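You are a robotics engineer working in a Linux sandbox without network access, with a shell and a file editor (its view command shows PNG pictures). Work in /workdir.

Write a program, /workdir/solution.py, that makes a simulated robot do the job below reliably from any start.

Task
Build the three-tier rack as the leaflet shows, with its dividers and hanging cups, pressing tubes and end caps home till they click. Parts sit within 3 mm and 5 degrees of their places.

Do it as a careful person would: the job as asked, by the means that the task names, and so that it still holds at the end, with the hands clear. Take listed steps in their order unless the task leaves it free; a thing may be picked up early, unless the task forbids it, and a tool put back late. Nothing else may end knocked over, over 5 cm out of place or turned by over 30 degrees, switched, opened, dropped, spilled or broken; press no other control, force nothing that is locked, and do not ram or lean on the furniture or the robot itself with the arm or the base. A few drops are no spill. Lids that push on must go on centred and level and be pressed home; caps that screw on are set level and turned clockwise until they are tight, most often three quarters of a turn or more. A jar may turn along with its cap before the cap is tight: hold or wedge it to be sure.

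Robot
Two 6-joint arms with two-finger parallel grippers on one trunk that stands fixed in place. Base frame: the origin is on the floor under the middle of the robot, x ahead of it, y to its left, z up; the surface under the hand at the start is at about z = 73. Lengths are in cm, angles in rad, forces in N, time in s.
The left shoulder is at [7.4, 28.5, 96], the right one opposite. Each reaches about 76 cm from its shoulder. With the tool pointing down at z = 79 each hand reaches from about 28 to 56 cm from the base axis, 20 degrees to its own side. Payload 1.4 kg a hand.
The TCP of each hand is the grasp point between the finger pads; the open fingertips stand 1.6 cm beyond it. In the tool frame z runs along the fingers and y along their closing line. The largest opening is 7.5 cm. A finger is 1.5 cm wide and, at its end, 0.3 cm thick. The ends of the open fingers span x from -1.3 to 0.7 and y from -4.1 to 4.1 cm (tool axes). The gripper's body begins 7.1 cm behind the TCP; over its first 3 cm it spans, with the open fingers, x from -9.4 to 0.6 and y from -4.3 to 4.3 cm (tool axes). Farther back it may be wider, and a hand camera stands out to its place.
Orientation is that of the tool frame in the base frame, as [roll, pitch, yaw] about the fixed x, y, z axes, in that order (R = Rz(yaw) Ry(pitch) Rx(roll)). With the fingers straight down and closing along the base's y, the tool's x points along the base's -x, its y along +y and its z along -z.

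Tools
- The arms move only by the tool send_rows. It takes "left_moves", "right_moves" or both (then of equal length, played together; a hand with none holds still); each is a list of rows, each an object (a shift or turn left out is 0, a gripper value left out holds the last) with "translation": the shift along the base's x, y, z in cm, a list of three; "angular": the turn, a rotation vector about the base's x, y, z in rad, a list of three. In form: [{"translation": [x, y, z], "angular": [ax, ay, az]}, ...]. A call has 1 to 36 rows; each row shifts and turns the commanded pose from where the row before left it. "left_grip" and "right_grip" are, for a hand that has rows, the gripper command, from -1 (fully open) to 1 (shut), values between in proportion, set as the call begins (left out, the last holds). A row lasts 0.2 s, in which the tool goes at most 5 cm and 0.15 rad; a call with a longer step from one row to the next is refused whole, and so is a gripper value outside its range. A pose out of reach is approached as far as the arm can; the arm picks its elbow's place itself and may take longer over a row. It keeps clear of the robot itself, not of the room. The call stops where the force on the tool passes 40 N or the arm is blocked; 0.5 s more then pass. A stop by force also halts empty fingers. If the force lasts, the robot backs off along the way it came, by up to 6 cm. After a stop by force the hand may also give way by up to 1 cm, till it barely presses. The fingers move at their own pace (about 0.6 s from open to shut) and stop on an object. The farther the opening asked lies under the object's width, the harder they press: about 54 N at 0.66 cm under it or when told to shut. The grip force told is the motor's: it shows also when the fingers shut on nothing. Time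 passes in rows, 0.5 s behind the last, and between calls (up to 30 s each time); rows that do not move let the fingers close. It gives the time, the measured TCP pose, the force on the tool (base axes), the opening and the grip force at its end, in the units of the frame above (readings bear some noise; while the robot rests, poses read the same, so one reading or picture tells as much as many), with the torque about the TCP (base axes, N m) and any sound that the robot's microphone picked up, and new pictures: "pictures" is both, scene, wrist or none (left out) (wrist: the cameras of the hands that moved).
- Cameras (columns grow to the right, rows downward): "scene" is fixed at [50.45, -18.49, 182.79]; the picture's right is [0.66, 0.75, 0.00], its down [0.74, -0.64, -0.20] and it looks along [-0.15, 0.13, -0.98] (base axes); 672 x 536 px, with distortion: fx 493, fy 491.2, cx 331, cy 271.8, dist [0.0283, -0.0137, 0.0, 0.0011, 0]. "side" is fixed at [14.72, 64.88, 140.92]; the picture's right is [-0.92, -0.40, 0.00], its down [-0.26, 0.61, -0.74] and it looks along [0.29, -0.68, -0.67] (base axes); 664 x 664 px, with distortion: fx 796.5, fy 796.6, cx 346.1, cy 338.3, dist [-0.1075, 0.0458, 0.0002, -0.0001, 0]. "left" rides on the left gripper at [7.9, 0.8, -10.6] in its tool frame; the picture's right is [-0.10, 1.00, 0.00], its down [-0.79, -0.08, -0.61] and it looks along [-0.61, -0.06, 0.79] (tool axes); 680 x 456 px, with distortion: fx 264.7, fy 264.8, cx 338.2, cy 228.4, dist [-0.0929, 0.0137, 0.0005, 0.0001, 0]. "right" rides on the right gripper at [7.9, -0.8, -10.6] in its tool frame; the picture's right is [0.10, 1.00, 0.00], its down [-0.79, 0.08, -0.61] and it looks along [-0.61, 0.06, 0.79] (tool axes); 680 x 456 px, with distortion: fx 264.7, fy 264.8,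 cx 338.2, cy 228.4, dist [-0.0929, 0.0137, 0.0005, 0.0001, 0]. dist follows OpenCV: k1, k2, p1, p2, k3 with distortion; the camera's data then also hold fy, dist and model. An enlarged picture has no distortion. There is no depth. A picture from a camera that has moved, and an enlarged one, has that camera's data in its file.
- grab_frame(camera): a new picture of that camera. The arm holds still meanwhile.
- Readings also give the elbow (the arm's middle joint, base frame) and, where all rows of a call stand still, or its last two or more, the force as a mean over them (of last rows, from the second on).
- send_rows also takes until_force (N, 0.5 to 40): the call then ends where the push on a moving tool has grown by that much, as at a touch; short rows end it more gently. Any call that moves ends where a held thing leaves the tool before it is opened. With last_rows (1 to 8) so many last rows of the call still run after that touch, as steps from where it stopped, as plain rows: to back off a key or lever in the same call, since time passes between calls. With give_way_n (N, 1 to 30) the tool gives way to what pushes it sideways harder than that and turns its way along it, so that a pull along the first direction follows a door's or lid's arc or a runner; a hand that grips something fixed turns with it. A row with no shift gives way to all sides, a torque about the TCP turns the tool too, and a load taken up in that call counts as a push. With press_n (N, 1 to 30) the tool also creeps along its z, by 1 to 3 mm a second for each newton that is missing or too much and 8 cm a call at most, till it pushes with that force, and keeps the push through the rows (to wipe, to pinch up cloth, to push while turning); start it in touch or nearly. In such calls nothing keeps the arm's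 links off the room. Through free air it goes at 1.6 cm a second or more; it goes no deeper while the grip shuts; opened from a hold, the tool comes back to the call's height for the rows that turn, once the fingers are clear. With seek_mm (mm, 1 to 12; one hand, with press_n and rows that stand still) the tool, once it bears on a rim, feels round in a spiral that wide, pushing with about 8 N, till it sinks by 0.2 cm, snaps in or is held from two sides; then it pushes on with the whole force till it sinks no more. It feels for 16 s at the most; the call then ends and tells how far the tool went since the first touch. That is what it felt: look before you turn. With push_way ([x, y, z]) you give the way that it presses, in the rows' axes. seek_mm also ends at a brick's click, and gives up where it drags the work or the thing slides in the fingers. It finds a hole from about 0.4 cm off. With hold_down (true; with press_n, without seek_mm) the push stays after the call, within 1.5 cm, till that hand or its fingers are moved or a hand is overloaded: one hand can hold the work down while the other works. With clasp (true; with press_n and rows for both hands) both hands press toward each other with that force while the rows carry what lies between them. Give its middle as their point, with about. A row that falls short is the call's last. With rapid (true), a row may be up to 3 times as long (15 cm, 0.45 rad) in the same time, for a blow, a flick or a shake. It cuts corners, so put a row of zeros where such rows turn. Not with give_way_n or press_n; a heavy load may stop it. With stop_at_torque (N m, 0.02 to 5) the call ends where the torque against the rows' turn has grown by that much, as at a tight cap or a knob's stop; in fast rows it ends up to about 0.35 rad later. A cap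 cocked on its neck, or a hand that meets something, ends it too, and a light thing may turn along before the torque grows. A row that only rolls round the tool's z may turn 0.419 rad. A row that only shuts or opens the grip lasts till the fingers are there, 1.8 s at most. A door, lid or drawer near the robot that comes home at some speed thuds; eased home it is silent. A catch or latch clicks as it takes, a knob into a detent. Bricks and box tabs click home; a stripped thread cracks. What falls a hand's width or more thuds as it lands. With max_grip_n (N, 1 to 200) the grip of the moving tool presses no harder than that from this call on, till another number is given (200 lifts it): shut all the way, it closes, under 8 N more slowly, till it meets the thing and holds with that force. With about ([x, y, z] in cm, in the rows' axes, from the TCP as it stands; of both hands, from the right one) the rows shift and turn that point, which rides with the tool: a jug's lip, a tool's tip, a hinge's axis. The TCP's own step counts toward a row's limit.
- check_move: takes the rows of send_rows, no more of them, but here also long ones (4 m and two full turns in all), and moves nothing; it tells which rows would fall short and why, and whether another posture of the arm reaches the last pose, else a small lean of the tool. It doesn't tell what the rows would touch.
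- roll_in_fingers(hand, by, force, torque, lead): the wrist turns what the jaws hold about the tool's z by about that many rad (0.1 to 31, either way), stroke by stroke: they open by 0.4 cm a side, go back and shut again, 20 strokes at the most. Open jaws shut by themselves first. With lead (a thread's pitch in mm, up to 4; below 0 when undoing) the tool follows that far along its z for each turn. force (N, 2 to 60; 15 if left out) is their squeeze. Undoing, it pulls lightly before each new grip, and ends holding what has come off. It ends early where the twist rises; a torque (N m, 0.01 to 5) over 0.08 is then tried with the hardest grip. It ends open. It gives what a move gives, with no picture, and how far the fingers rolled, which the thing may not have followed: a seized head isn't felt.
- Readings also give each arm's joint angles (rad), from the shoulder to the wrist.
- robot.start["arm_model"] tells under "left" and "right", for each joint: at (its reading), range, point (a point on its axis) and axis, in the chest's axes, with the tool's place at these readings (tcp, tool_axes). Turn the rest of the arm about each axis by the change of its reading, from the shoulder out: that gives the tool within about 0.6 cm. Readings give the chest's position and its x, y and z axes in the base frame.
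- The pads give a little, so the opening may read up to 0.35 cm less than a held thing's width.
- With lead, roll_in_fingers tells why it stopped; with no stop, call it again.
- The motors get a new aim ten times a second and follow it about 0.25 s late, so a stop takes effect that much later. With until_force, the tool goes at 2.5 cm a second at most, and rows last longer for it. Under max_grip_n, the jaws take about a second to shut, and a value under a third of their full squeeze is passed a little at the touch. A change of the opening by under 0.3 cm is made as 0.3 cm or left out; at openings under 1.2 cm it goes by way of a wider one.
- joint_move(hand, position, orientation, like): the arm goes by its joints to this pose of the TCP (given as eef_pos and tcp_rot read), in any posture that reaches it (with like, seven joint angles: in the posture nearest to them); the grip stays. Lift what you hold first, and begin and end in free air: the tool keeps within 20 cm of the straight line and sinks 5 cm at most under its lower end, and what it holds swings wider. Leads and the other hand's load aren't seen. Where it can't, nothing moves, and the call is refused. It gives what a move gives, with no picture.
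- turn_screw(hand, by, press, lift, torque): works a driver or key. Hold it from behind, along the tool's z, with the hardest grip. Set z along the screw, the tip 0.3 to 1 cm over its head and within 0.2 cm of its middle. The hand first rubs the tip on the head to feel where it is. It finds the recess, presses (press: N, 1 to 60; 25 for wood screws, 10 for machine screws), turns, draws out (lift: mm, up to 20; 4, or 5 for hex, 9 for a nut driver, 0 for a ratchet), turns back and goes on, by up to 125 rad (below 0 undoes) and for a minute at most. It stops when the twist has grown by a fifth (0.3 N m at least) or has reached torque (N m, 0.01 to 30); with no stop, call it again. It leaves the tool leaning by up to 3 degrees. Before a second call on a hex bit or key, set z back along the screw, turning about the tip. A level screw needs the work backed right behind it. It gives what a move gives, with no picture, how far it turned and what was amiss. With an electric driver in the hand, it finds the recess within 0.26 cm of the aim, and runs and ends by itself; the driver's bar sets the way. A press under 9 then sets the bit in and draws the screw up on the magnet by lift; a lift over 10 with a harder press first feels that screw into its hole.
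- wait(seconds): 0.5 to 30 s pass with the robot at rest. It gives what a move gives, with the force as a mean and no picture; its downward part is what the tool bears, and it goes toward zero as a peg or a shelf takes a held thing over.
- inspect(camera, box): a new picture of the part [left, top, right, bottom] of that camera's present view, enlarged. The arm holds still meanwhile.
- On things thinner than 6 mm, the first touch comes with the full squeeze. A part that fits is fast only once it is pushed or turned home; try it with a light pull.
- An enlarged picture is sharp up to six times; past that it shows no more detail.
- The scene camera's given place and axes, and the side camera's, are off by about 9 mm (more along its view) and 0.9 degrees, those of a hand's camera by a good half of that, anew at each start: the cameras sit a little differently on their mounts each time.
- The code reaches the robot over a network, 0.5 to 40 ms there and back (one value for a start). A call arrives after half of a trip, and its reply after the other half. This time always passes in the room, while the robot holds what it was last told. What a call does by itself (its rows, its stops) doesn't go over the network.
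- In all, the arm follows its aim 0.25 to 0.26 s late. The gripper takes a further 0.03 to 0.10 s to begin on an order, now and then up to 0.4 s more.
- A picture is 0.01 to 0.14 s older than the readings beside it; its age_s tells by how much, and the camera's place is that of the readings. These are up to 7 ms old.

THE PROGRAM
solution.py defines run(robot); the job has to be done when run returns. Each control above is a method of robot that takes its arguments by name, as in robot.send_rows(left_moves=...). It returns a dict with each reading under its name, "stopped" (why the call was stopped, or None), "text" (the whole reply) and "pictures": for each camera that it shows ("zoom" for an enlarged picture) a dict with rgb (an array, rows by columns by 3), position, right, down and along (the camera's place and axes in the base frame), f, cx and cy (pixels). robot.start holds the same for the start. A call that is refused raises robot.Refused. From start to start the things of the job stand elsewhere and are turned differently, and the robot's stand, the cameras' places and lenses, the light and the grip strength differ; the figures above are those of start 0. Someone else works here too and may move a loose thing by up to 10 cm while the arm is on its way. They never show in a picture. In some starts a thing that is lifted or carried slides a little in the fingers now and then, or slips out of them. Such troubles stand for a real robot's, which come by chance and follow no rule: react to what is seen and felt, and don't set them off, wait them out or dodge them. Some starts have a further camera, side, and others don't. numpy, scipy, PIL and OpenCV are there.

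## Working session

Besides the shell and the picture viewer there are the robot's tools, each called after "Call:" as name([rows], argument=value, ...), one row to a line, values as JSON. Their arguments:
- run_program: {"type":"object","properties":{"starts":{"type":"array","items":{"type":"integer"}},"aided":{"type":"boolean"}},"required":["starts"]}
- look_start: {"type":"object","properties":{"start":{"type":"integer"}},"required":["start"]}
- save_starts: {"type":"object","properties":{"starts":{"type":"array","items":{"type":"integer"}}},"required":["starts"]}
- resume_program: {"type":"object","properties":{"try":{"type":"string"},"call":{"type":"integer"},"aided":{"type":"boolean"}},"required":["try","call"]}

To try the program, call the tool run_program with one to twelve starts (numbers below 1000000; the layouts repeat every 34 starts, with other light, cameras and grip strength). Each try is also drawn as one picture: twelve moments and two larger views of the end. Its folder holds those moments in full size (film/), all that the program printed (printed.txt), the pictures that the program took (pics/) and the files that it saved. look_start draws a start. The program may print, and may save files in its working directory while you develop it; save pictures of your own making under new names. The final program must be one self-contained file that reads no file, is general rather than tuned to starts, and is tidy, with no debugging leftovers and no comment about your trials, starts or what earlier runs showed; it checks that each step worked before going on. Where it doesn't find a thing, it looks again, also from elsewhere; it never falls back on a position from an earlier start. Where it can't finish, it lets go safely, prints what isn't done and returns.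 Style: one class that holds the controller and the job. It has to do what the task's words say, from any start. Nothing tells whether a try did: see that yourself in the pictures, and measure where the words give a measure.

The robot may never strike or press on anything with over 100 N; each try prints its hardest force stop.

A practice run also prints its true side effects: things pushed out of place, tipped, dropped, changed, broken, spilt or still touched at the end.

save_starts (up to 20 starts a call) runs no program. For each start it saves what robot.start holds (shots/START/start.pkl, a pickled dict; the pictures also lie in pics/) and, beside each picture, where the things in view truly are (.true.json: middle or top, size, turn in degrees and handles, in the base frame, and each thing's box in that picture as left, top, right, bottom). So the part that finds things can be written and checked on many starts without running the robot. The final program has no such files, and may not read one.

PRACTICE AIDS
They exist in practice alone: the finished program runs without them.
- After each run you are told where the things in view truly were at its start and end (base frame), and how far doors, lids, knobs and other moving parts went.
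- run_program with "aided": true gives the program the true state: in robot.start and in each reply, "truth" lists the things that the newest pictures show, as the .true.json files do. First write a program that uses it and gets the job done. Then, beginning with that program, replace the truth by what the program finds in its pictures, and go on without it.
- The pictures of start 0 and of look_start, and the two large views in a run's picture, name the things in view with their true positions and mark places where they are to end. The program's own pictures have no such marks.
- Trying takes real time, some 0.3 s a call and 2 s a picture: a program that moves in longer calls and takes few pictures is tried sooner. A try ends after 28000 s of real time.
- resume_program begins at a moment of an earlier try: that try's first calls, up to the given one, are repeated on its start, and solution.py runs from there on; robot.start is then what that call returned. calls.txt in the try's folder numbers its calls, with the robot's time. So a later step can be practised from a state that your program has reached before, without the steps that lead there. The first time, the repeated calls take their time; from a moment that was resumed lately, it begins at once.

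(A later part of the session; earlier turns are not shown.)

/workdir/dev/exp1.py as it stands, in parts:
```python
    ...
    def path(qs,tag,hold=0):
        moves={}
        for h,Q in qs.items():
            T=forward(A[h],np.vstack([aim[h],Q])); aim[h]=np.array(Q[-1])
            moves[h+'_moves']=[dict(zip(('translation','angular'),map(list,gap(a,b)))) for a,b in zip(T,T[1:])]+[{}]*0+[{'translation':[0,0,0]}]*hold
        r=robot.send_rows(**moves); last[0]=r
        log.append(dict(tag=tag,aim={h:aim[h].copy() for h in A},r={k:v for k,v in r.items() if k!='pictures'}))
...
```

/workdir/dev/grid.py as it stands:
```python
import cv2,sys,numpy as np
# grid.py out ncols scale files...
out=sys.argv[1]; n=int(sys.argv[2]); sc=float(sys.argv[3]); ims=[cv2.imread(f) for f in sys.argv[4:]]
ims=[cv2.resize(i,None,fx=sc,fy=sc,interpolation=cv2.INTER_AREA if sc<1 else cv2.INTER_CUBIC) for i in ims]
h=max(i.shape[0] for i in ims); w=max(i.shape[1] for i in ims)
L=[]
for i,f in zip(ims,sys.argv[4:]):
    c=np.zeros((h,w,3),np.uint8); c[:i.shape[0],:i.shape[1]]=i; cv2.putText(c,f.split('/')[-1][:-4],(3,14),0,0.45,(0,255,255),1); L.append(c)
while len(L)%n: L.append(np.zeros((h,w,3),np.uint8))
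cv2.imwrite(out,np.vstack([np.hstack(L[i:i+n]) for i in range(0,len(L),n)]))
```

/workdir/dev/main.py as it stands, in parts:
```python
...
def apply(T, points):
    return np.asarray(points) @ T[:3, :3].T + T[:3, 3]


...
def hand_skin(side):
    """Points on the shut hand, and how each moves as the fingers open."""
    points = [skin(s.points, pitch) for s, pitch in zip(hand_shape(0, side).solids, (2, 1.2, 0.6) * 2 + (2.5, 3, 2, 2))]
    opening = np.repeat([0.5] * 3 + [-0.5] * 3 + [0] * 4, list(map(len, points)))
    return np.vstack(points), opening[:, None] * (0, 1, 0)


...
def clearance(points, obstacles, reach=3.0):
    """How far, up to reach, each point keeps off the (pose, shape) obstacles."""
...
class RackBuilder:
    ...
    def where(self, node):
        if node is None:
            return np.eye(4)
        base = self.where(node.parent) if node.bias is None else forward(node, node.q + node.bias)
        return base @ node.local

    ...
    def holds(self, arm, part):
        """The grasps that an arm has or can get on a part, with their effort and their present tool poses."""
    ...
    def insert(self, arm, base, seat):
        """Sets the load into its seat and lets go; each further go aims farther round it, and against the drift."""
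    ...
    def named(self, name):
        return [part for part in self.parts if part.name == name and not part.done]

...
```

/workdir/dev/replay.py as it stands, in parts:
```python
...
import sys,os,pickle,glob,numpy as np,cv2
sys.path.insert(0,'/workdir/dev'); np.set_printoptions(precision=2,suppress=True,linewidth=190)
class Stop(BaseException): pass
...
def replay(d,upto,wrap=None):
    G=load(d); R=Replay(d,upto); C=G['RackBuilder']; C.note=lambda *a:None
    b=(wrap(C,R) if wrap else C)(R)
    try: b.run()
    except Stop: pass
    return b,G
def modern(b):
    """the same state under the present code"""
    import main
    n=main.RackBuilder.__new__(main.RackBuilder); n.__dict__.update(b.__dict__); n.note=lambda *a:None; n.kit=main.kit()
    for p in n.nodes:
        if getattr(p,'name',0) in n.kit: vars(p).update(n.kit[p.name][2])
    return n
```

View /workdir/runs/034_start227/film.png

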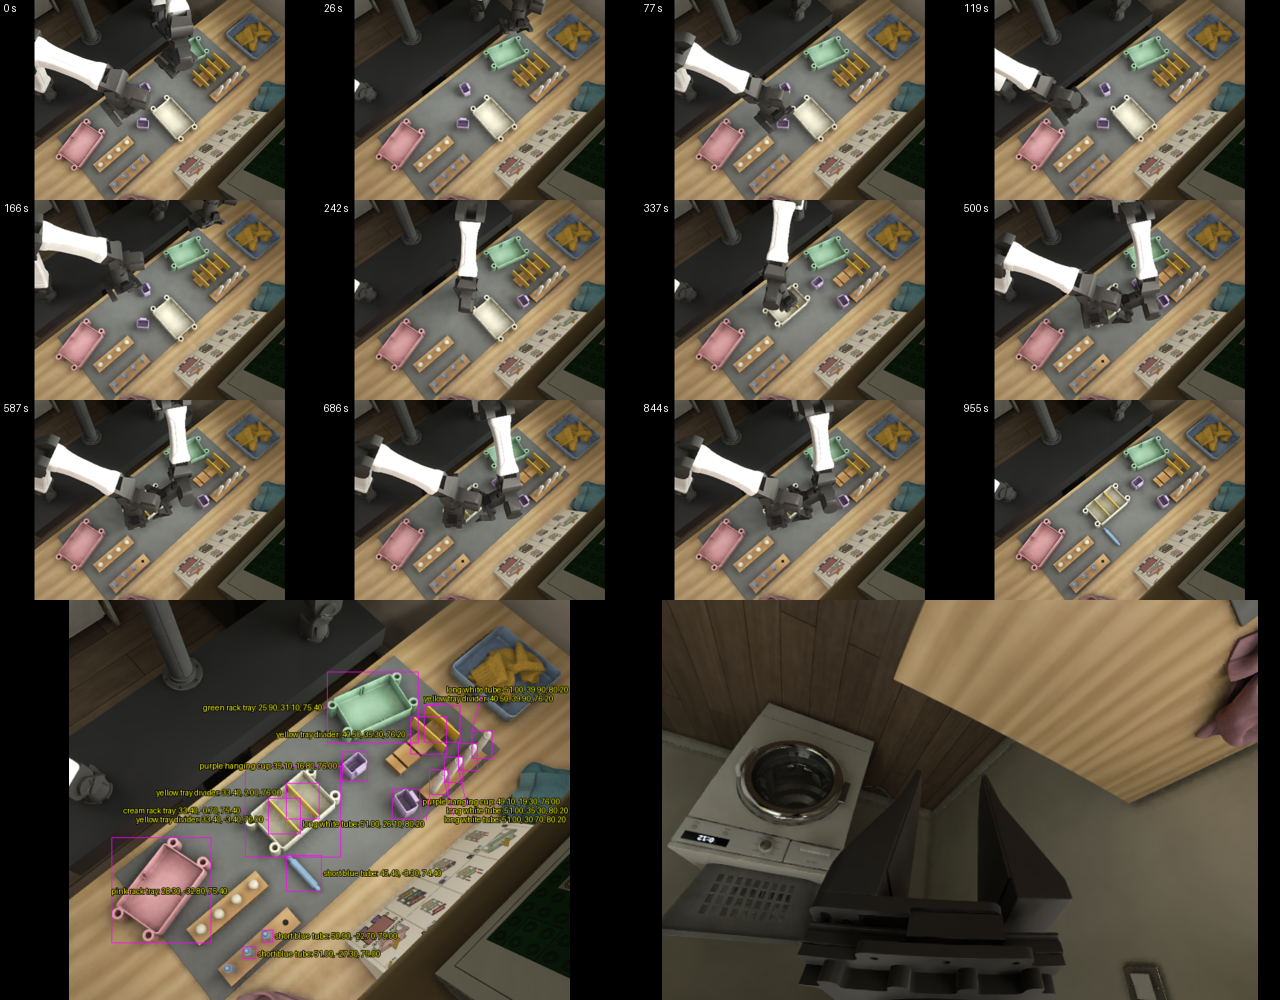

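```bash
cd /workdir && grep -n -E "unpack|locate" runs/034_start227/log.txt | cut -c1-260 | head -50; cat dev/src/b_vis.py | sed -n 1,110p
```

```text
5:   9    11 locate green tray [27.7 27.2 75.4] 0.859 0.915 [1.69  1.689 0.515 0.342]
10:  10    11 locate pink tray [ 28.478 -33.914  75.366] 0.9 0.941 [1.819 1.822 0.6   0.253]
15:  11    11 locate cream tray [44.805  3.083 75.364] 0.866 0.944 [1.776 1.777 0.577 0.752]
20:  12    11 locate cup [39.525 -8.917 75.992] 0.78 0.779 [1.559 1.397 1.559 1.392]
25:  13    11 locate cup [26.932  3.09  75.992] 0.943 0.687 [1.573 1.131 0.625 0.683]
30:  14    11 locate holder [ 40.793 -26.001  74.47 ] 0.955 0.587 [ 1.526 -0.166 -0.225 -0.249]
43:  15    11 unpack {'white tube': array([0.103, 0.202, 0.193, 0.221]), 'blue tube': array([-0.289, -0.406, -0.335, -0.235]), 'cap': array([1.339, 1.358, 1.377, 1.335])}
48:  16    11 locate holder [ 51.183 -25.942  74.47 ] 0.84 0.565 [1.401 0.554 0.525 0.136]
57:  17    11 unpack {'white tube': array([0.597, 0.616, 0.651, 0.651]), 'blue tube': array([0.969, 1.022, 1.024, 0.998]), 'cap': array([0., 0., 0., 0.])}
62:  18    11 locate holder [ 56.756 -23.147  74.47 ] 0.94 0.569 [1.494 1.5   1.509 0.552]
67:  19    11 unpack {'white tube': array([0.587, 0.628, 0.646, 0.642]), 'blue tube': array([0., 0., 0., 0.]), 'cap': array([0., 0., 0., 0.])}
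72:  20    11 locate divider holder [ 57.211 -22.554  74.367] 0.564 0.401 [0.962 0.958 0.954 0.515]
77:  21    11 locate divider holder [59.519 34.235 74.367] 0.137 0.987 [1.013 0.653 0.795 0.594]
82:  22    11 locate divider holder [ 57.272 -11.354  74.367] 0.14 0.599 [ 0.704  0.501  0.721 -0.036]
87:  23    11 locate divider holder [59.422 16.235 74.367] 0.231 0.683 [0.857 0.288 0.576 0.132]
92:  24    11 locate divider holder [41.111 32.735 74.367] 0.658 0.903 [1.474 0.558 0.451 0.554]
97:  25    11 unpack {'divider': array([1.371, 1.34 , 1.333, 1.296])}
102:  26    11 locate white tube [ 15.818 -42.658  74.363] 0.633 0.704 [1.273 1.166 1.235 1.177]
107:  27    11 locate white tube [50.719 40.735 74.363] 0.376 0.876 [0.944 0.973 1.132 1.155]
112:  28    11 locate white tube [51.064 31.532 74.363] 0.348 0.652 [0.473 0.522 0.913 0.92 ]
117:  29    11 locate white tube [51.095 36.732 74.363] 0.382 0.78 [0.916 0.925 1.101 1.162]
122:  30    11 locate white tube [16.354 46.541 74.363] 0.205 0.379 [-0.41  -0.413 -0.73   0.496]
127:  31    11 locate white tube [50.351 45.937 74.363] 0.332 0.601 [0.657 0.933 0.514 0.496]
142:  55    56 unpack {'white tube': array([0.578])}
147:  56    56 locate white tube [51.673 32.393 74.339] 0.325 0.706 [0.498 0.567 0.998 0.622]
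152:  57    56 locate white tube [51.309 40.395 74.339] 0.315 0.863 [0.868 0.872 1.029 1.027]
157:  58    56 locate white tube [51.696 37.593 74.339] 0.222 0.797 [0.812 0.875 0.801 1.019]
162:  59    56 locate white tube [51.284 34.795 74.339] 0.296 0.719 [0.883 0.896 0.984 1.015]
167:  60    56 locate white tube [16.938 46.95  74.339] 0.481 -0.937 [-0.394 -0.405 -0.62  -0.632]
172:  61    56 locate white tube [50.936 46.396 74.339] 0.314 0.591 [0.634 0.569 0.905 0.413]
176:  66    64 unpack {'white tube': array([0.374])}
181:  67    64 locate white tube [54.484 35.586 74.322] 0.5 0.943 [-0.217 -0.242  0.918  0.962]
186:  68    64 locate white tube [54.505 39.986 74.322] 0.556 0.85 [-0.058  0.88  -0.217  1.124]
191:  69    64 locate white tube [53.891 -5.612 74.322] 0.273 0.237 [0.385 0.307 0.368 0.51 ]
196:  70    64 locate white tube [54.301 -3.614 74.322] 0.315 0.795 [0.777 0.689 1.002 1.084]
201:  71    64 locate white tube [53.48  -8.01  74.322] 0.343 0.06 [0.381 0.256 0.403 0.361]
206:  72    64 locate white tube [49.213 20.411 74.322] 0.308 -0.319 [-0.399 -0.289 -0.01  -0.306]
210:  77    70 unpack {'white tube': array([0.541])}
215:  78    70 locate white tube [51.673 32.393 74.339] 0.391 0.705 [-0.357 -0.355  0.887  0.933]
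220:  79    70 locate white tube [51.309 40.395 74.339] 0.475 0.211 [-0.436 -0.003 -0.016  0.549]
225:  80    70 locate white tube [51.696 37.593 74.339] 0.56 0.834 [-0.376 -0.359  1.122  0.978]
230:  81    70 locate white tube [54.48  35.167 74.33 ] 0.488 0.842 [ 1.053 -0.334 -0.298  0.783]
235:  82    70 locate white tube [54.511 40.366 74.33 ] 0.45 0.812 [ 1.044  0.735 -0.372 -0.367]
240:  83    70 locate white tube [52.83  26.776 74.33 ] 0.718 -0.762 [ 0.056  0.109 -0.413 -0.322]
245:  84    70 locate white tube [53.98  18.369 74.33 ] 0.58 -0.496 [0.079 0.187 0.026 0.081]
250:  85    70 locate white tube [54.368 16.367 74.33 ] 0.116 0.378 [0.341 0.097 0.175]
255:  86    70 locate white tube [54.006 22.769 74.33 ] 0.597 -0.351 [ 0.347  0.096 -0.173 -0.608]
259:  91    77 unpack {'white tube': array([0.287])}
264:  92    77 locate white tube [51.673 32.393 74.339] 0.629 -0.9 [-0.324 -0.337 -0.271 -0.194]
269:  93    77 locate white tube [51.696 37.593 74.339] 0.483 -0.732 [-0.215 -0.096 -0.085 -0.377]


# ---------------------------------------------------------------- pictures

def lens(picture):
    """A picture with its lens data; camera points map to it by project."""
    rgb = picture["rgb"]
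    return Record(rgb=rgb, size=np.array(rgb.shape[1::-1]), dist=picture.get("dist"), blurs={},
                  f=np.array([picture["f"], picture.get("fy", picture["f"])]),
                  c=np.array([picture["cx"], picture["cy"]]) - 0.5)


def camera_pose(picture):
    return frame([picture[k] for k in ("right", "down", "along")], picture["position"])


def project(view, points):
    u = points[..., :2] / np.maximum(points[..., 2:], 0.5)
    if view.dist is not None:
        k1, k2, p1, p2 = view.dist[:4]
        x, y = u[..., 0], u[..., 1]
        r2 = np.minimum(x * x + y * y, 4)
        k = 1 + k1 * r2 + k2 * r2 * r2
        u = np.stack([x * k + 2 * p1 * x * y + p2 * (r2 + 2 * x * x),
                      y * k + 2 * p2 * x * y + p1 * (r2 + 2 * y * y)], -1)
    return u * view.f + view.c


def framed(view, points):
    """Which camera points lie well inside the picture."""
    return (abs(project(view, points) / view.size - 0.5) < 0.45).all(-1) & (points[..., 2] > 5)


GAMMA = 1.8


def blurred(view, sigma):
    if sigma not in view.blurs:
        view.blurs[sigma] = cv2.GaussianBlur(((view.rgb.astype(np.float32) + 20) / 128) ** GAMMA, (0, 0), sigma)
    return view.blurs[sigma]


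def sample(image, pixels):
    pixels = pixels.astype(np.float32)
    return cv2.remap(image, pixels[..., 0], pixels[..., 1], cv2.INTER_LINEAR,
                     borderMode=cv2.BORDER_REPLICATE)


def hidden(points, blockers):
    """Which points, in camera axes, lie behind a (pose, solids) blocker."""
    out = np.zeros(len(points), bool)
    rays = unit(points)
    for T, solids in blockers:
        centres = apply(T, [s.centre for s in solids])
        radii = norm([s.half for s in solids], axis=1)
        near = (rays @ centres.T) ** 2 > (centres ** 2).sum(1) - radii ** 2
        for k in np.flatnonzero(near.any(0)):
            i = np.flatnonzero(near[:, k] & ~out)
            normals = solids[k].planes[:, :3] @ T[:3, :3].T
            room = normals @ T[:3, 3] - solids[k].planes[:, 3] - 0.04
            rate = points[i] @ normals.T
            t = room / np.where(abs(rate) < 1e-9, 1e-9, rate)
            out[i] = np.where(rate < 0, t, 0).max(1) < np.where(rate >= 0, t, 1).min(1)
    return out


def outline(view, T, edges, up, blockers=()):
    """The edge points that show when the shape has pose T in camera axes.

    Each gets its normal in the picture, and the side that should be the
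    brighter one because it faces up (0 where that is unknown).
    """
    eye = unit(inv(T)[:3, 3] - edges[:, :3])
    a, b = (eye * edges[:, 3:6]).sum(1), (eye * edges[:, 6:9]).sum(1)
    keep = np.where(edges[:, 9] > 0, np.maximum(a, b) > 0.03, a * b < 0)
    X = apply(T, edges[:, :3])
    u = project(view, X[keep])
    keep[keep] = (X[keep, 2] > 2) & (u > 4).all(1) & (u < view.size - 5).all(1)
    keep[keep] = ~hidden(apply(T, edges[keep, 10:]), blockers)
    edges, X, a, b = edges[keep], X[keep], a[keep], b[keep]
    tangent = unit(np.cross(edges[:, 3:6], edges[:, 6:9])) @ T[:3, :3].T
    tangent = unit(project(view, X + 0.02 * tangent) - project(view, X))
    l1, l2 = edges[:, 3:6] @ up, edges[:, 6:9] @ up
    light = np.where(a > 0.1, l1, 0.6 * (l2 < 0.6) * l2 / 0.6) - np.where(b > 0.1, l2, (l1 < 0.6) * l1)
    return Record(points=edges[:, :3], normals=tangent[:, ::-1] * (1, -1),
                  bright=np.sign(light) * (abs(light) > 0.25) * edges[:, 9])


def find_edges(view, pixels, line, reach):
    """Offset and contrast of the likeliest picture edge along each normal."""
    sigma = 0.8 if reach < 4 else 1.2 if reach < 8 else 1.8
    steps = np.arange(-reach - 2, reach + 3)
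    path = pixels[:, None] + steps[:, None] * line.normals[:, None]
    side = 2 * sigma * line.normals[:, None, ::-1] * (1, -1)
    strips = [sample(blurred(view, sigma), path + k * side) for k in (-1, 0, 1)]
    total = sum(strips)
    light = total.mean(1, keepdims=True) / 3 * GAMMA
    slope = (total[:, 2:] - total[:, :-2]) / 6 / light
    skew = (strips[2] - strips[0])[:, 1:-1] / (4 * sigma) / light
    strength = np.sqrt((slope ** 2).mean(-1)) * sigma
    merit = strength - 1.5 * np.sqrt((skew ** 2).mean(-1)) * sigma
    merit *= np.where(line.bright[:, None] * slope.mean(-1) < 0, 0.3, 1)
    peak = (strength[:, 1:-1] >= strength[:, :-2]) & (strength[:, 1:-1] > strength[:, 2:])
    merit = np.clip(merit[:, 1:-1], 0, 0.05) * peak
    best = (merit * np.exp(-1.4 * (steps[2:-2] / reach) ** 2)).argmax(1)
    rows = np.arange(len(pixels))
    a, b, c = (strength[rows, best + k] for k in range(3))
    fine = np.clip((a - c) / np.minimum(2 * (a - 2 * b + c), -1e-6), -0.5, 0.5)
    return best - reach + fine, merit[rows, best]
```

```bash
cd /workdir && sed -n 110,260p dev/src/b_vis.py; ls runs/034_start227/ov | head -30; python3 dev/grid.py /tmp/g.png 3 0.6 runs/034_start227/ov/00{16,17,18,19,20,21}.jpg
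```

```text
def edge_maps(view, shrink):
    """Edge strength for 16 signed and 8 unsigned directions, spread a little."""
    key = "maps", shrink
    if key not in view.blurs:
        image = cv2.resize(cv2.log(blurred(view, 1.2)) / GAMMA, None, fx=1 / shrink, fy=1 / shrink,
                           interpolation=cv2.INTER_AREA)
        gx, gy = (cv2.Sobel(image, -1, *order, scale=1 / 8) for order in ((1, 0), (0, 1)))
        xx, yy, xy = (gx * gx).mean(-1), (gy * gy).mean(-1), (gx * gy).mean(-1)
        size = np.sqrt(np.hypot(xx - yy, 2 * xy))
        angle = np.arctan2(2 * xy, xx - yy) / 2
        angle += np.pi * (gx.mean(-1) * np.cos(angle) + gy.mean(-1) * np.sin(angle) < 0)
        sector, size = angle * 8 / np.pi, size ** 2 / (size ** 2 + 0.02 ** 2)
        maps = [size * np.clip(1.7 - abs((sector - k + 8) % 16 - 8), 0, 1) for k in range(16)]
        maps += [maps[k] + maps[k + 8] for k in range(8)]
        view.blurs[key] = np.stack([cv2.GaussianBlur(cv2.dilate(m.astype(np.float32), None), (0, 0), 0.8)
                                    for m in maps])
    return view.blurs[key]


def edge_score(view, shrink, points, line, pick):
    """Mean edge strength under each set of camera points."""
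    maps = edge_maps(view, shrink)
    normals, bright = line.normals[pick], line.bright[pick]
    sector = np.round(np.arctan2(normals[:, 1], normals[:, 0]) * 8 / np.pi).astype(int)
    sector = np.where(bright == 0, 16 + sector % 8, (sector + 8 * (bright < 0)) % 16)
    u = np.floor((project(view, points) + 0.5) / shrink).astype(int)
    return maps[sector, u[..., 1].clip(0, maps.shape[1] - 1), u[..., 0].clip(0, maps.shape[2] - 1)].mean(-1)


def coarse_search(view, T, cov, line, blur):
    """The best twist out of rounds of random ones, drawn ever closer."""
    rng = np.random.default_rng(0)
    pick = rng.permutation(len(line.points))[:130]
    root = np.linalg.cholesky(cov)
    draws = 1.3 * rng.normal(size=(3000 if blur > 12 else 600, 6))
    for shrink in (8, 6, 4, 4, 2, 2)[0 if blur > 30 else 2 if blur > 8 else 4:]:
        x = draws @ root.T
        turn = T[:3, :3] @ Rotation.from_rotvec(x[:, 3:]).as_matrix()
        points = line.points[pick] @ turn.transpose(0, 2, 1) + apply(T, x[:, :3])[:, None]
        score = edge_score(view, shrink, points, line, pick) - 0.002 * (draws ** 2).sum(1)
        best = draws[np.argsort(-score)[:25]]
        spread = 0.4 * np.cov(best.T) + 0.0004 * np.eye(6)
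        draws = np.r_[best, best[rng.integers(0, 12, 700)] + rng.multivariate_normal(np.zeros(6), spread, 700)]
    return root @ draws[0]


def pixel_rates(view, T, line):
    """The edge points' pixels, and their motion along the normals per twist."""
    X = apply(T, line.points)
    u = project(view, X)
    rate = np.stack([((project(view, X + 1e-3 * e) - u) * line.normals).sum(1) for e in np.eye(3)], 1)
    rate = 1e3 * rate @ T[:3, :3]
    return u, np.c_[rate, np.cross(line.points, rate)]


def fit_shape(view, prior, cov, edges, up, blockers):
    """Fits a shape's pose in camera axes, given a prior and its covariance.

    blockers(T) lists what may hide the shape when it has pose T. The result
    holds the share of edge points that were found, and what the picture says
    about the twist from the prior, in information form.
    """
    line = outline(view, prior, edges, up, blockers(prior))
    if len(line.points) < 25:
        return None
    cov = cov + 1e-8 * np.eye(6)
    rates = pixel_rates(view, prior, line)[1]
    blur = np.sqrt(((rates @ cov) * rates).sum(1).mean())
    x = coarse_search(view, prior, cov, line, blur) if blur > 2 else np.zeros(6)
    T = prior @ pose(x[:3], x[3:])
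    for stage, reach in enumerate((7, 5, 4, 3, 3)):
        if stage == 3 or (stage == 0 and blur > 2):
            line = outline(view, T, edges, up, blockers(T))
            if len(line.points) < 25:
                return None
        u, rates = pixel_rates(view, T, line)
        offset, merit = find_edges(view, u, line, reach)
        x, step = twist(inv(prior) @ T), np.zeros(6)
        for _ in range(4):
            miss = offset - rates @ step
            weight = np.minimum(merit / 0.02, 1) ** 2 / (1 + (miss / (0.2 * reach)) ** 2) ** 1.5
            weight /= 1.5 + len(weight) / 150
            info = (rates.T * weight) @ rates
            pull = (rates.T * weight) @ (offset + rates @ x)
            step = np.linalg.solve(info + inv(cov), pull) - x
        T = T @ pose(step[:3], step[3:])
    found = (abs(offset - rates @ step) < 1.6) & (merit > 0.005)
    x = x + step
    return Record(T=T, info=info, pull=pull, quality=found.mean(), found=found, line=line,
                  surprise=np.sqrt(x @ inv(cov) @ x), blur=blur)


def better(fit, other):
    """By how much a fit finds more edge points than another, both in share and in number."""
    return min(fit.quality, fit.found.sum() / len(other.found)) - other.quality


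TINTS = {"mat": (0, 0, 0), "shade": (0, 0, -0.12), "wood": (0.23, -0.3, 0.02), "cream": (0.04, -0.08, 0.13),
         "white": (0.08, -0.12, 0.02), "dun": (0.07, -0.17, -0.08), "green": (-0.23, -0.16, 0.04),
         "pink": (0.33, 0.05, 0.08), "yellow": (0.22, -0.62, -0.02), "blue": (-0.1, 0.1, -0.03),
         "purple": (0.15, 0.24, -0.05)}
PALE = "cream white dun"


def tints(view):
    """For each pixel, red and blue against green, and a little of the brightness."""
    logs = cv2.log(cv2.GaussianBlur(view.rgb.astype(np.float32) + 4, (0, 0), 0.7))
    return logs @ np.float32([(1, 0, 0.08), (-1, -1, 0.08), (0, 1, 0.08)])


def likeness(view, tint):
    """For each pixel, the odds that it has this tint rather than another, given the mat's grey."""
    if tint not in view.blurs:
        seen = tints(view) - view.eye.grey
        odds = {name: 1 / (0.002 + ((seen - np.float32(t)) ** 2).sum(-1)) ** 3 for name, t in TINTS.items()}
        view.blurs[tint] = sum(odds[name] for name in tint.split()) / sum(odds.values())
    return view.blurs[tint]


def silhouette(view, things):
    """The pixels that (pose, solids) things cover."""
    mask = np.zeros(view.size[::-1], np.uint8)
    for T, solids in things:
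        for X in (apply(T, s.points) for s in solids):
            if X[:, 2].min() > 1:
                u = project(view, X).clip(-2000, 3000) * 8
                cv2.fillConvexPoly(mask, cv2.convexHull(u.round().astype(np.int32)), 1, shift=3)
    return mask > 0


def raster(a, b, z=0.0, step=0.4):
    """A level grid of points with half sides a and b."""
    return np.stack(np.broadcast_arrays(np.arange(-a, a, step)[:, None], np.arange(-b, b, step), z), -1)


def patches(image, sides, yaws, rim):
    """For each pixel, how much brighter than its rim a rectangle there is at best, and at which yaw."""
    half = int(norm(sides) / 2 + rim + 1)
    x, y = np.mgrid[-half:half + 1, -half:half + 1]
    scores = []
    for yaw in yaws:
        w = (x + 1j * y) * np.exp(-1j * yaw)
        out = np.maximum(abs(w.real) - sides[0] / 2, abs(w.imag) - sides[1] / 2)
        inner, outer = (out < 0) & (out > -rim), (out > 0) & (out < rim)
        scores.append(cv2.filter2D(image, -1, inner / inner.sum() - outer / outer.sum(),
                                   borderType=cv2.BORDER_CONSTANT))
    return np.max(scores, 0), yaws[np.argmax(scores, 0)]
0009.jpg
0010.jpg
0011.jpg
0012.jpg
0013.jpg
0014.jpg
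0015.jpg
0016.jpg
0017.jpg
0018.jpg
0019.jpg
0020.jpg
0021.jpg
0022.jpg
0023.jpg
0024.jpg
0025.jpg
0026.jpg
0027.jpg
0028.jpg
0029.jpg
0030.jpg
0031.jpg
0034.jpg
0037.jpg
0042.jpg
0045.jpg
0048.jpg
0049.jpg
0050.jpg
```

View /tmp/g.png

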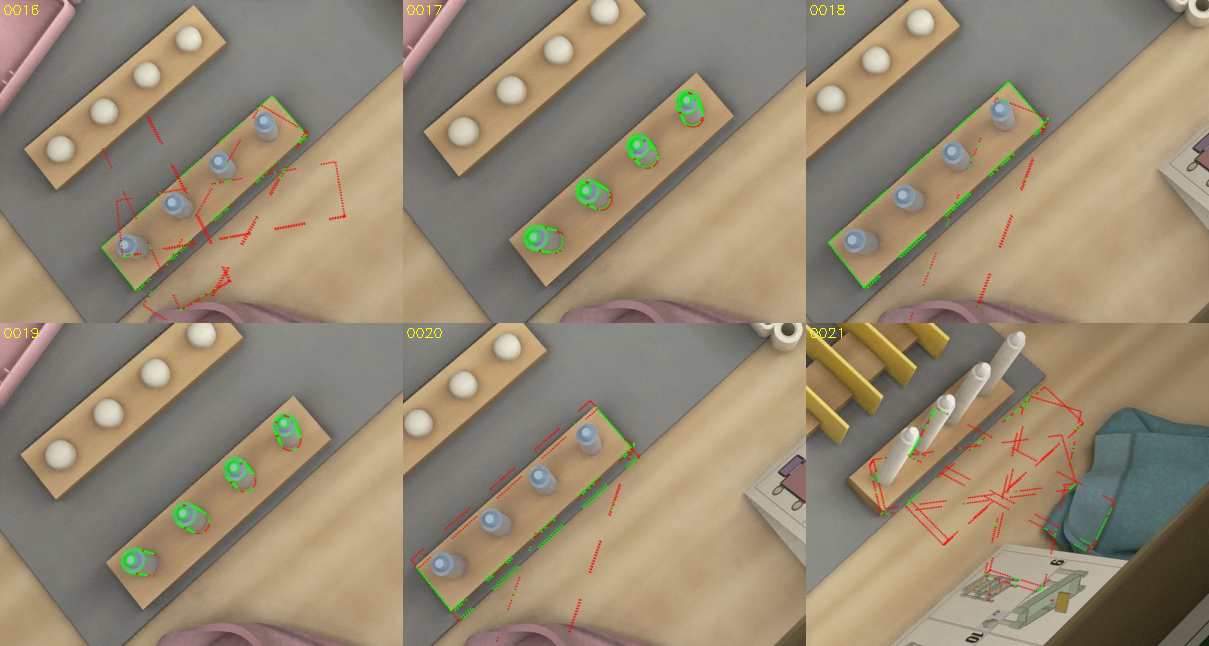

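```bash
cd /workdir && sed -n 1076,1110p runs/034_start234/log.txt | cut -c1-220; ls runs/034_start234/ov | awk -F. '$1>=676 && $1<=700' | tr '\n' ' '
```

```text
 674   871   push 3.0 at [-0.085  0.039 -0.426] z 103.652 F [1. 1. 2.] {}
 675   872   push 5.5 at [-0.124  0.124 -0.175] z 103.477 F [1. 2. 6.] {}
 676   873   push 8.0 at [-0.218  0.1   -0.171] z 103.446 F [ 0. -0.  7.] {}
 677   874   TEXT heard: snap
 677   874   push 10.5 at [-0.234  0.173 -0.349] z 103.267 F [ 1.  1. 10.] {'heard': 'snap'}
 678   876   push 2.0 at [-0.027 -0.007 -0.164] z 103.452 F [-0.  0.  2.] {}
 679   877   grip right 4.1 -> 4.14 0.1
 680   879   glide right miss [ 0.057 -0.133 -0.406] F [-0.  0. -1.] dq [  2.  -2. -13.   7.  -2.   4.]
 680   879 PICK cap right [ 44.218 -27.699  75.494] z [-0.001  0.001 -1.   ] strain 0.0 cost 2.325 w 3.0 to [ 23.343 -34.852  74.345  -1.268   1.112  -1.112]
 681   881   grip right 5.0 -> 5.04 0.0
 684   886    fit right cap n 109 q 0.76 s 1.1 blur 6.6 [-0.021  0.161 -0.139 -0.001 -0.002  0.001]
 684   886    fitW right cap n 109 q 0.77 s 0.4 blur 27.4 [-0.019  0.16  -0.139 -0.002 -0.004  0.   ]
 685   888   glide right miss [ 0.115 -0.199  0.167] F [0. 1. 0.] dq [ 5.  8. -5.  6.  1.  9.]
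 686   888    fit right cap n 118 q 0.73 s 0.5 blur 4.5 [-0.072 -0.011  0.004 -0.001 -0.003  0.   ]
 686   888    fitW right cap n 118 q 0.73 s 0.4 blur 26.4 [-0.069 -0.013  0.005 -0.002 -0.004 -0.   ]
 687   889   glide right miss [-0.009 -0.174  0.986] F [-1. -0.  6.] dq [  6.  31.  -2. -22.  -1.   9.]
 687   889 TROUBLE RuntimeError('the fingers do not get to the cap')
 687   889   grip right 5.04 -> 5.04 0.0
 688   891   glide right miss [-0.238 -0.122 -0.355] F [ 1.  0. -1.] dq [  2.  -4. -10.   6.   0.   2.]
 689   891    fit scene cup n 441 q 0.88 s 1.0 blur 1.2 [ 0.066  0.274 -1.188 -0.002  0.002 -0.001]
 690   891    fit right cap n 122 q 0.78 s 0.5 blur 4.0 [-0.094  0.055 -0.02  -0.002 -0.004  0.   ]
 690   891    fitW right cap n 122 q 0.78 s 0.4 blur 27.0 [-0.089  0.052 -0.019 -0.005 -0.005  0.   ]
 690   891    fitW right cap n 108 q 0.80 s 0.2 blur 21.5 [-0.089  0.053 -0.019 -0.005 -0.013  0.   ]
 690   891 PICK cap right [ 44.24  -27.749  75.488] z [-0.004  0.004 -1.   ] strain 0.0 cost 2.599 w 3.0 to [ 25.183 -41.523  74.35   -1.478   0.628  -0.628]
 690   891   grip right 5.0 -> 5.04 0.1
 693   894    fit right cap n 121 q 0.74 s 1.0 blur 4.2 [-0.043 -0.056  0.081 -0.002 -0.003 -0.   ]
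 693   894    fitW right cap n 122 q 0.75 s 0.4 blur 26.9 [-0.035 -0.061  0.082 -0.005 -0.004  0.   ]
 693   894    fitW right cap n 108 q 0.77 s 0.2 blur 21.4 [-0.037 -0.059  0.082 -0.004 -0.009  0.001]
 694   895   glide right miss [ 0.046 -0.232  0.134] F [ 0. -1.  0.] dq [ 4.  7. -6.  4. -5.  3.]
 695   895    fit right cap n 118 q 0.74 s 0.3 blur 4.6 [-0.008  0.009  0.009 -0.002 -0.002 -0.   ]
 695   895    fitW right cap n 118 q 0.75 s 0.3 blur 26.4 [-0.004  0.006  0.01  -0.005 -0.003  0.   ]
 695   895    fitW right cap n 107 q 0.75 s 0.1 blur 21.5 [-0.001  0.006  0.01  -0.004 -0.008 -0.005]
 696   897   glide right miss [ 0.096 -0.147  1.013] F [-2. -0.  6.] dq [  6.  33.  -6. -16.  -4.   8.]
 696   897 TROUBLE RuntimeError('the fingers do not get to the cap')
 696   897   grip right 5.04 -> 5.04 0.1
0684.jpg 0686.jpg 0689.jpg 0690.jpg 0693.jpg 0695.jpg 0698.jpg 0699.jpg 
```

View /workdir/runs/034_start234/film.png

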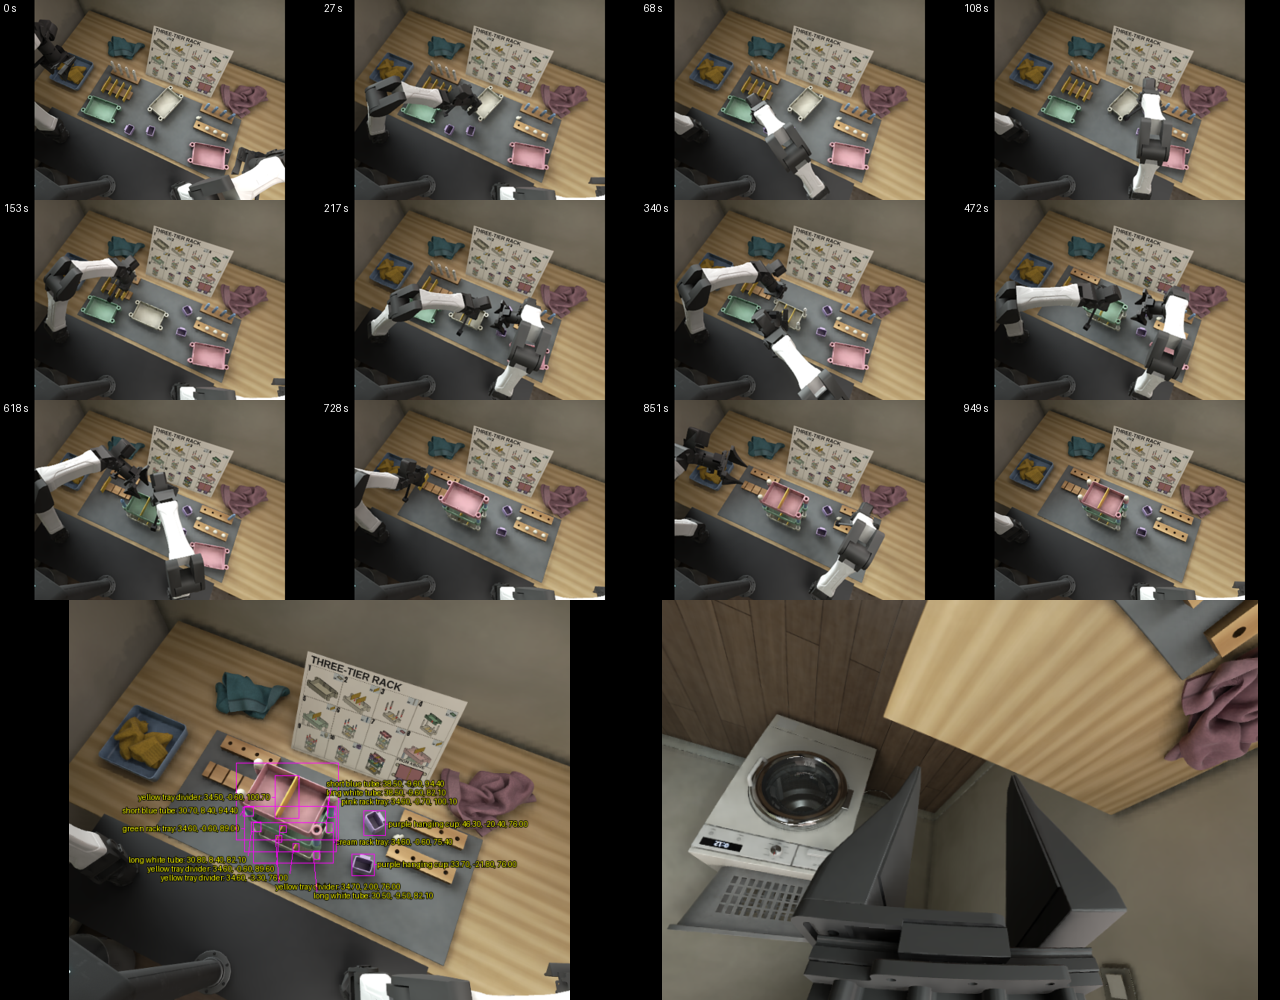

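```bash
cd /workdir && python3 dev/grid.py /tmp/g.png 2 0.9 runs/034_start234/ov/0{684,686,690,695}.jpg; grep -n -E "locate|unpack" runs/034_start234/log.txt | cut -c1-200 | head -30; grep -n -E "fit.* holder" runs/034_start234/log.txt | cut -c1-160 | tail -12;  grep -n "def cap_shape" -A14 dev/src/a_geom.py;  grep -n "def hand_skin" -A22 dev/src/*.py
```

```text
5:   9     8 locate green tray [27.  24.  75.4] 0.924 0.844 [1.764 1.763 1.767 0.717]
10:  10     8 locate pink tray [ 27.609 -39.553  75.398] 0.851 0.903 [1.712 1.718 0.377 0.349]
15:  11     8 locate cream tray [45.672 -6.633 75.407] 0.909 0.902 [1.773 1.773 0.482 0.705]
20:  12     8 locate cup [23.35   4.678 76.026] 0.92 0.709 [1.628 1.173 1.617 1.21 ]
25:  13     8 locate cup [27.081 -5.957 76.024] 0.906 0.72 [1.626 1.271 1.623 1.265]
30:  14     8 locate holder [ 40.861 -35.686  74.504] 0.904 0.558 [ 1.461 -0.386  0.367 -0.305]
43:  15     8 unpack {'white tube': array([-0.001,  0.015,  0.023, -0.41 ]), 'blue tube': array([-0.336, -0.332, -0.392, -0.48 ]), 'cap': array([ 1.37 ,  1.396,  1.409, -0.423])}
48:  16     8 locate holder [ 56.954 -15.896  74.504] 0.412 0.711 [ 1.119 -0.075  0.144 -0.277]
53:  17     8 locate holder [61.206 26.562 74.504] 0.246 0.794 [0.471 1.039 0.496 0.002]
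58:  18     8 locate holder [ 51.207 -35.572  74.504] 0.825 0.392 [ 1.208 -0.017 -0.199 -0.062]
71:  19     8 unpack {'white tube': array([0.085, 0.154, 0.073, 0.082]), 'blue tube': array([1.15 , 1.143, 1.086, 1.152]), 'cap': array([ 0.064, -0.026, -0.053, -0.05 ])}
76:  20     8 locate holder [ 56.942 -15.892  74.504] 0.478 0.54 [ 1.012 -0.079  0.349 -0.248]
81:  21     8 locate holder [61.182 26.568 74.504] 0.246 0.793 [0.465 1.039 0.418 0.025]
86:  22     8 locate holder [52.835 22.457 74.504] 0.768 0.279 [1.038 0.417 0.081 0.137]
95:  23     8 unpack {'white tube': array([1.233, 1.278, 1.298, 1.321]), 'blue tube': array([0., 0., 0., 0.]), 'cap': array([0.406, 0.544, 0.557, 0.461])}
100:  24     8 locate divider holder [ 56.56  -19.207  74.405] 0.447 0.64 [ 1.085  0.146 -0.218 -0.303]
105:  25     8 locate divider holder [60.835 26.446 74.405] 0.344 0.734 [1.078 0.526 0.495 1.001]
110:  26     8 locate divider holder [42.073 23.029 74.405] 0.756 0.898 [1.603 0.625 0.492 0.069]
115:  27     8 unpack {'divider': array([1.344, 1.313, 1.327, 1.33 ])}
120:  28     8 locate cap [ 44.966 -27.348  74.654] 0.865 0.936 [1.78  1.592 1.797 0.863]
716: 463   595    fit right holder n 118 q 0.79 s 0.4 blur 2.4 [ 0.035 -0.051 -0.037 -0.    -0.001  0.   ]
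717: 463   595    fitW right holder n 118 q 0.77 s 0.2 blur 20.4 [ 0.036 -0.066 -0.041 -0.    -0.001  0.   ]
779: 497   631    fit right holder n 199 q 0.88 s 2.1 blur 6.6 [-0.24  -0.078 -0.137 -0.     0.005 -0.011]
782: 499   632    fit right holder n 200 q 0.93 s 2.1 blur 3.0 [ 0.036  0.193 -0.024 -0.001  0.001  0.002]
915: 560   715    fit left divider holder n 203 q 0.95 s 2.6 blur 4.7 [-0.134  0.259 -0.255  0.001  0.007  0.001]
918: 562   717    fit left divider holder n 203 q 0.89 s 0.7 blur 3.4 [-0.067 -0.005 -0.04  -0.     0.002 -0.   ]
959: 595   763    fit right holder n 158 q 0.95 s 1.9 blur 8.6 [-0.02  -0.191 -0.062 -0.006  0.009  0.001]
962: 597   765    fit right holder n 154 q 0.95 s 1.0 blur 7.5 [-0.019 -0.023  0.005 -0.002  0.002  0.002]
1006: 628   813    fit right holder n 175 q 0.97 s 3.0 blur 6.5 [-0.153 -0.107 -0.119 -0.01   0.008  0.01 ]
1009: 630   815    fit right holder n 175 q 0.97 s 1.1 blur 5.8 [-0.023 -0.022  0.003 -0.001  0.003  0.003]
1044: 653   848    fit right holder n 70 q 0.96 s 2.2 blur 3.7 [-0.196 -0.022 -0.018 -0.001  0.002  0.011]
1047: 655   849    fit right holder n 70 q 0.97 s 1.1 blur 3.5 [-0.037 -0.01   0.002 -0.001  0.001  0.004]
198:def cap_shape():
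199-    """Its origin is the middle of the head's underside; the dome shows no creases."""
200-    cap = turned([(0.38, -1.2), (0.55, -1.0), (0.55, 0)], [(1.05, 0), (1.05, 1.2), (0.85, 1.6), (0.4, 1.8)])
201-    cap.edges[cap.edges[:, 2] > 0.5, 9] = 0
202-    return cap
203-
204-
205-def cup_shape():
206-    """Its origin is the middle of the bottom; the hook is on the +y side."""
207-    a, b, thick, rim, top = 2.5, 1.69, 0.23, 4.54, 4.84
208-    body = [rounded(a - 1, b - 1, 0.48, 0), rounded(a, b, 0.48, 0), rounded(a, b, 0.48, rim),
209-            rounded(a - thick, b - thick, 0.25, rim), rounded(a - thick, b - thick, 0.25, 0.3)]
210-    roof, lip = block(1.41, 0.48, top - 0.25, top, (0, 1.925)), block(1.41, 0.13, 3, top - 0.25, (0, 2.275))
211-    hook = np.r_[loft(roof, 0.1), loft(lip, 0.1)]
212-    hook = hook[(abs(hook[:, 2] - top + 0.25) > 0.01) | (hook[:, 1] < 2.1)]
dev/src/a_geom.py:255:def hand_skin(side):
dev/src/a_geom.py-256-    """Points on the shut hand, and how each moves as the fingers open."""
dev/src/a_geom.py-257-    points = [skin(s.points, pitch) for s, pitch in zip(hand_shape(0, side).solids, (2, 1.2, 0.6) * 2 + (2.5, 3, 2, 2))]
dev/src/a_geom.py-258-    opening = np.repeat([0.5] * 3 + [-0.5] * 3 + [0] * 4, list(map(len, points)))
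dev/src/a_geom.py-259-    return np.vstack(points), opening[:, None] * (0, 1, 0)
```

View /tmp/g.png

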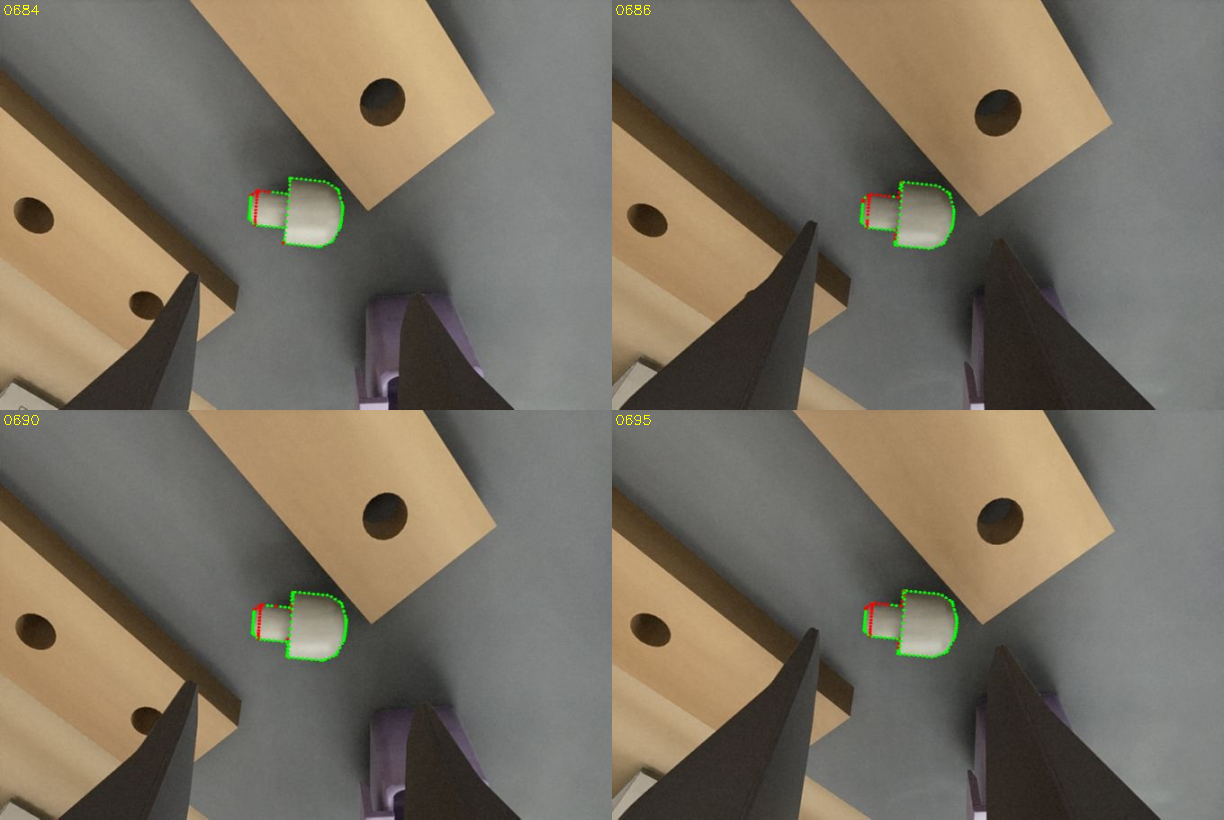

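```bash
cd /workdir && cat dev/replay.py; cat > /tmp/t3.py <<'E'
import sys; sys.path.insert(0,'/workdir/dev')
from replay import *
import main as M
np.set_printoptions(precision=2,suppress=True,linewidth=160)
for call in (680,698):
    b,G=replay('/workdir/runs/034_start234',call)
    b=modern(b)
    cap=b.named('cap')[0]; T=b.where(cap); print('cap',T[:3,3],T[:3,2])
    for h in b.named('holder'): print('holder',b.where(h)[:3,3],b.where(h)[:2,0], 'cap in holder', (np.linalg.inv(b.where(h))@T)[:3,3])
    for arm in b.arms:
        H=b.holds(arm,cap)
        for i in np.argsort(H.costs)[:8]:
            S=H.starts[i]; pts,op=M.hand_skin(arm.side); P=M.apply(S,pts+op*H.openings[i])
            print(arm.name,round(H.costs[i],2),H.widths[i],H.openings[i],H.bars[i],S[:3,3],S[:3,2],S[:3,1],[round(M.clearance(P,[(b.where(p),p.shape)]).min(),2) for p in b.named('holder')+b.named('cup')])
E
timeout 550 python3 /tmp/t3.py
```

```text
"""replay(run_dir, upto_call) -> builder in the state when that call was about to be made (same code as the run)"""
import sys,os,pickle,glob,numpy as np,cv2
sys.path.insert(0,'/workdir/dev'); np.set_printoptions(precision=2,suppress=True,linewidth=190)
class Stop(BaseException): pass
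class Replay:
    class Refused(Exception): pass
    def __init__(s,d,upto):
        start,s.log=pickle.load(open(d+'/replies.pkl','rb')); s.n=0; s.upto=upto; s.files=sorted(glob.glob(d+'/pics/*.png'),key=lambda f:int(os.path.basename(f).split('_')[0])); s.start=s.fill(start)
    def fill(s,r):
        P={}
        for k,p in r['pictures'].items():
            for f in s.files[:8]:
                im=cv2.imread(f)[...,::-1]
                if (im.shape,int(im.sum()))==p['rgb']: s.files.remove(f); P[k]=dict(p,rgb=im.copy()); break
            else: raise KeyError((s.n,k))
        return dict(r,pictures=P)
    def __getattr__(s,name):
        def call(**kw):
            if s.n+1>=s.upto or s.n>=len(s.log): raise Stop
            nm,k,r=s.log[s.n]; s.n+=1; assert nm==name,(s.n,nm,name); return s.fill(r)
        return call
def load(d):
    src=open(d+'/solution.py').read().split("import sys; sys.path")[0]; G={'__name__':'old'}; exec(compile(src,d+'/solution.py','exec'),G); return G
def replay(d,upto,wrap=None):
    G=load(d); R=Replay(d,upto); C=G['RackBuilder']; C.note=lambda *a:None
    b=(wrap(C,R) if wrap else C)(R)
    try: b.run()
    except Stop: pass
    return b,G
def modern(b):
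    """the same state under the present code"""
    import main
    n=main.RackBuilder.__new__(main.RackBuilder); n.__dict__.update(b.__dict__); n.note=lambda *a:None; n.kit=main.kit()
    for p in n.nodes:
        if getattr(p,'name',0) in n.kit: vars(p).update(n.kit[p.name][2])
    return n
cap [ 44.42 -27.92  74.34] [-0.68  0.74  0.  ]
holder [ 40.36 -35.78  73.29] [1.   0.01] cap in holder [4.12 7.83 1.1 ]
holder [ 50.58 -35.85  73.25] [1.   0.03] cap in holder [-5.96  8.09  1.05]
holder [50.56 22.5  73.28] [1. 0.] cap in holder [ -6.2  -50.41   0.98]
right 1.8 3.0 5.0 inf [ 44.22 -27.7   75.49] [-0.  0. -1.] [-0.68  0.74  0.  ] [np.float64(0.4), np.float64(1.24), np.float64(3.0), np.float64(3.0), np.float64(0.67)]
right 6.68 2.1 3.0 inf [ 44.36 -27.43  75.42] [-0.01 -0.36 -0.93] [ 0.71  0.65 -0.26] [np.float64(0.13), np.float64(1.61), np.float64(3.0), np.float64(3.0), np.float64(0.7)]
right 7.33 2.1 3.0 inf [ 44.35 -27.85  75.49] [-0.  0. -1.] [0.74 0.68 0.  ] [np.float64(0.09), np.float64(1.69), np.float64(3.0), np.float64(3.0), np.float64(2.87)]
right 7.99 2.1 3.0 inf [ 44.27 -28.19  75.44] [ 0.07  0.3  -0.95] [0.71 0.65 0.26] [np.float64(0.08), np.float64(1.82), np.float64(3.0), np.float64(3.0), np.float64(3.0)]
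cap [ 44.43 -27.88  74.34] [-0.68  0.73  0.01]
holder [ 40.36 -35.79  73.3 ] [1.   0.01] cap in holder [4.13 7.88 1.09]
holder [ 50.59 -35.84  73.26] [1.   0.03] cap in holder [-5.95  8.12  1.04]
holder [50.56 22.5  73.29] [1. 0.] cap in holder [ -6.19 -50.37   0.97]
right 1.85 3.0 5.0 inf [ 44.23 -27.67  75.49] [-0.01  0.01 -1.  ] [-0.68  0.73  0.01] [np.float64(0.43), np.float64(1.22), np.float64(3.0), np.float64(3.0), np.float64(0.64)]
right 3.99 3.0 3.9 inf [ 44.23 -27.67  75.49] [-0.01  0.01 -1.  ] [-0.68  0.73  0.01] [np.float64(0.02), np.float64(1.53), np.float64(3.0), np.float64(3.0), np.float64(0.87)]
right 6.94 2.1 3.0 inf [ 44.37 -27.4   75.41] [-0.01 -0.35 -0.93] [ 0.71  0.66 -0.26] [np.float64(0.15), np.float64(1.59), np.float64(3.0), np.float64(3.0), np.float64(0.67)]
right 7.72 2.1 3.0 inf [ 44.37 -27.81  75.49] [-0.01  0.01 -1.  ] [0.73 0.68 0.  ] [np.float64(0.11), np.float64(1.67), np.float64(3.0), np.float64(3.0), np.float64(2.84)]
right 8.01 2.1 3.0 inf [ 44.5  -27.96  75.47] [-0.12  0.13 -0.98] [0.73 0.68 0.  ] [np.float64(0.08), np.float64(1.27), np.float64(3.0), np.float64(3.0), np.float64(3.0)]
```

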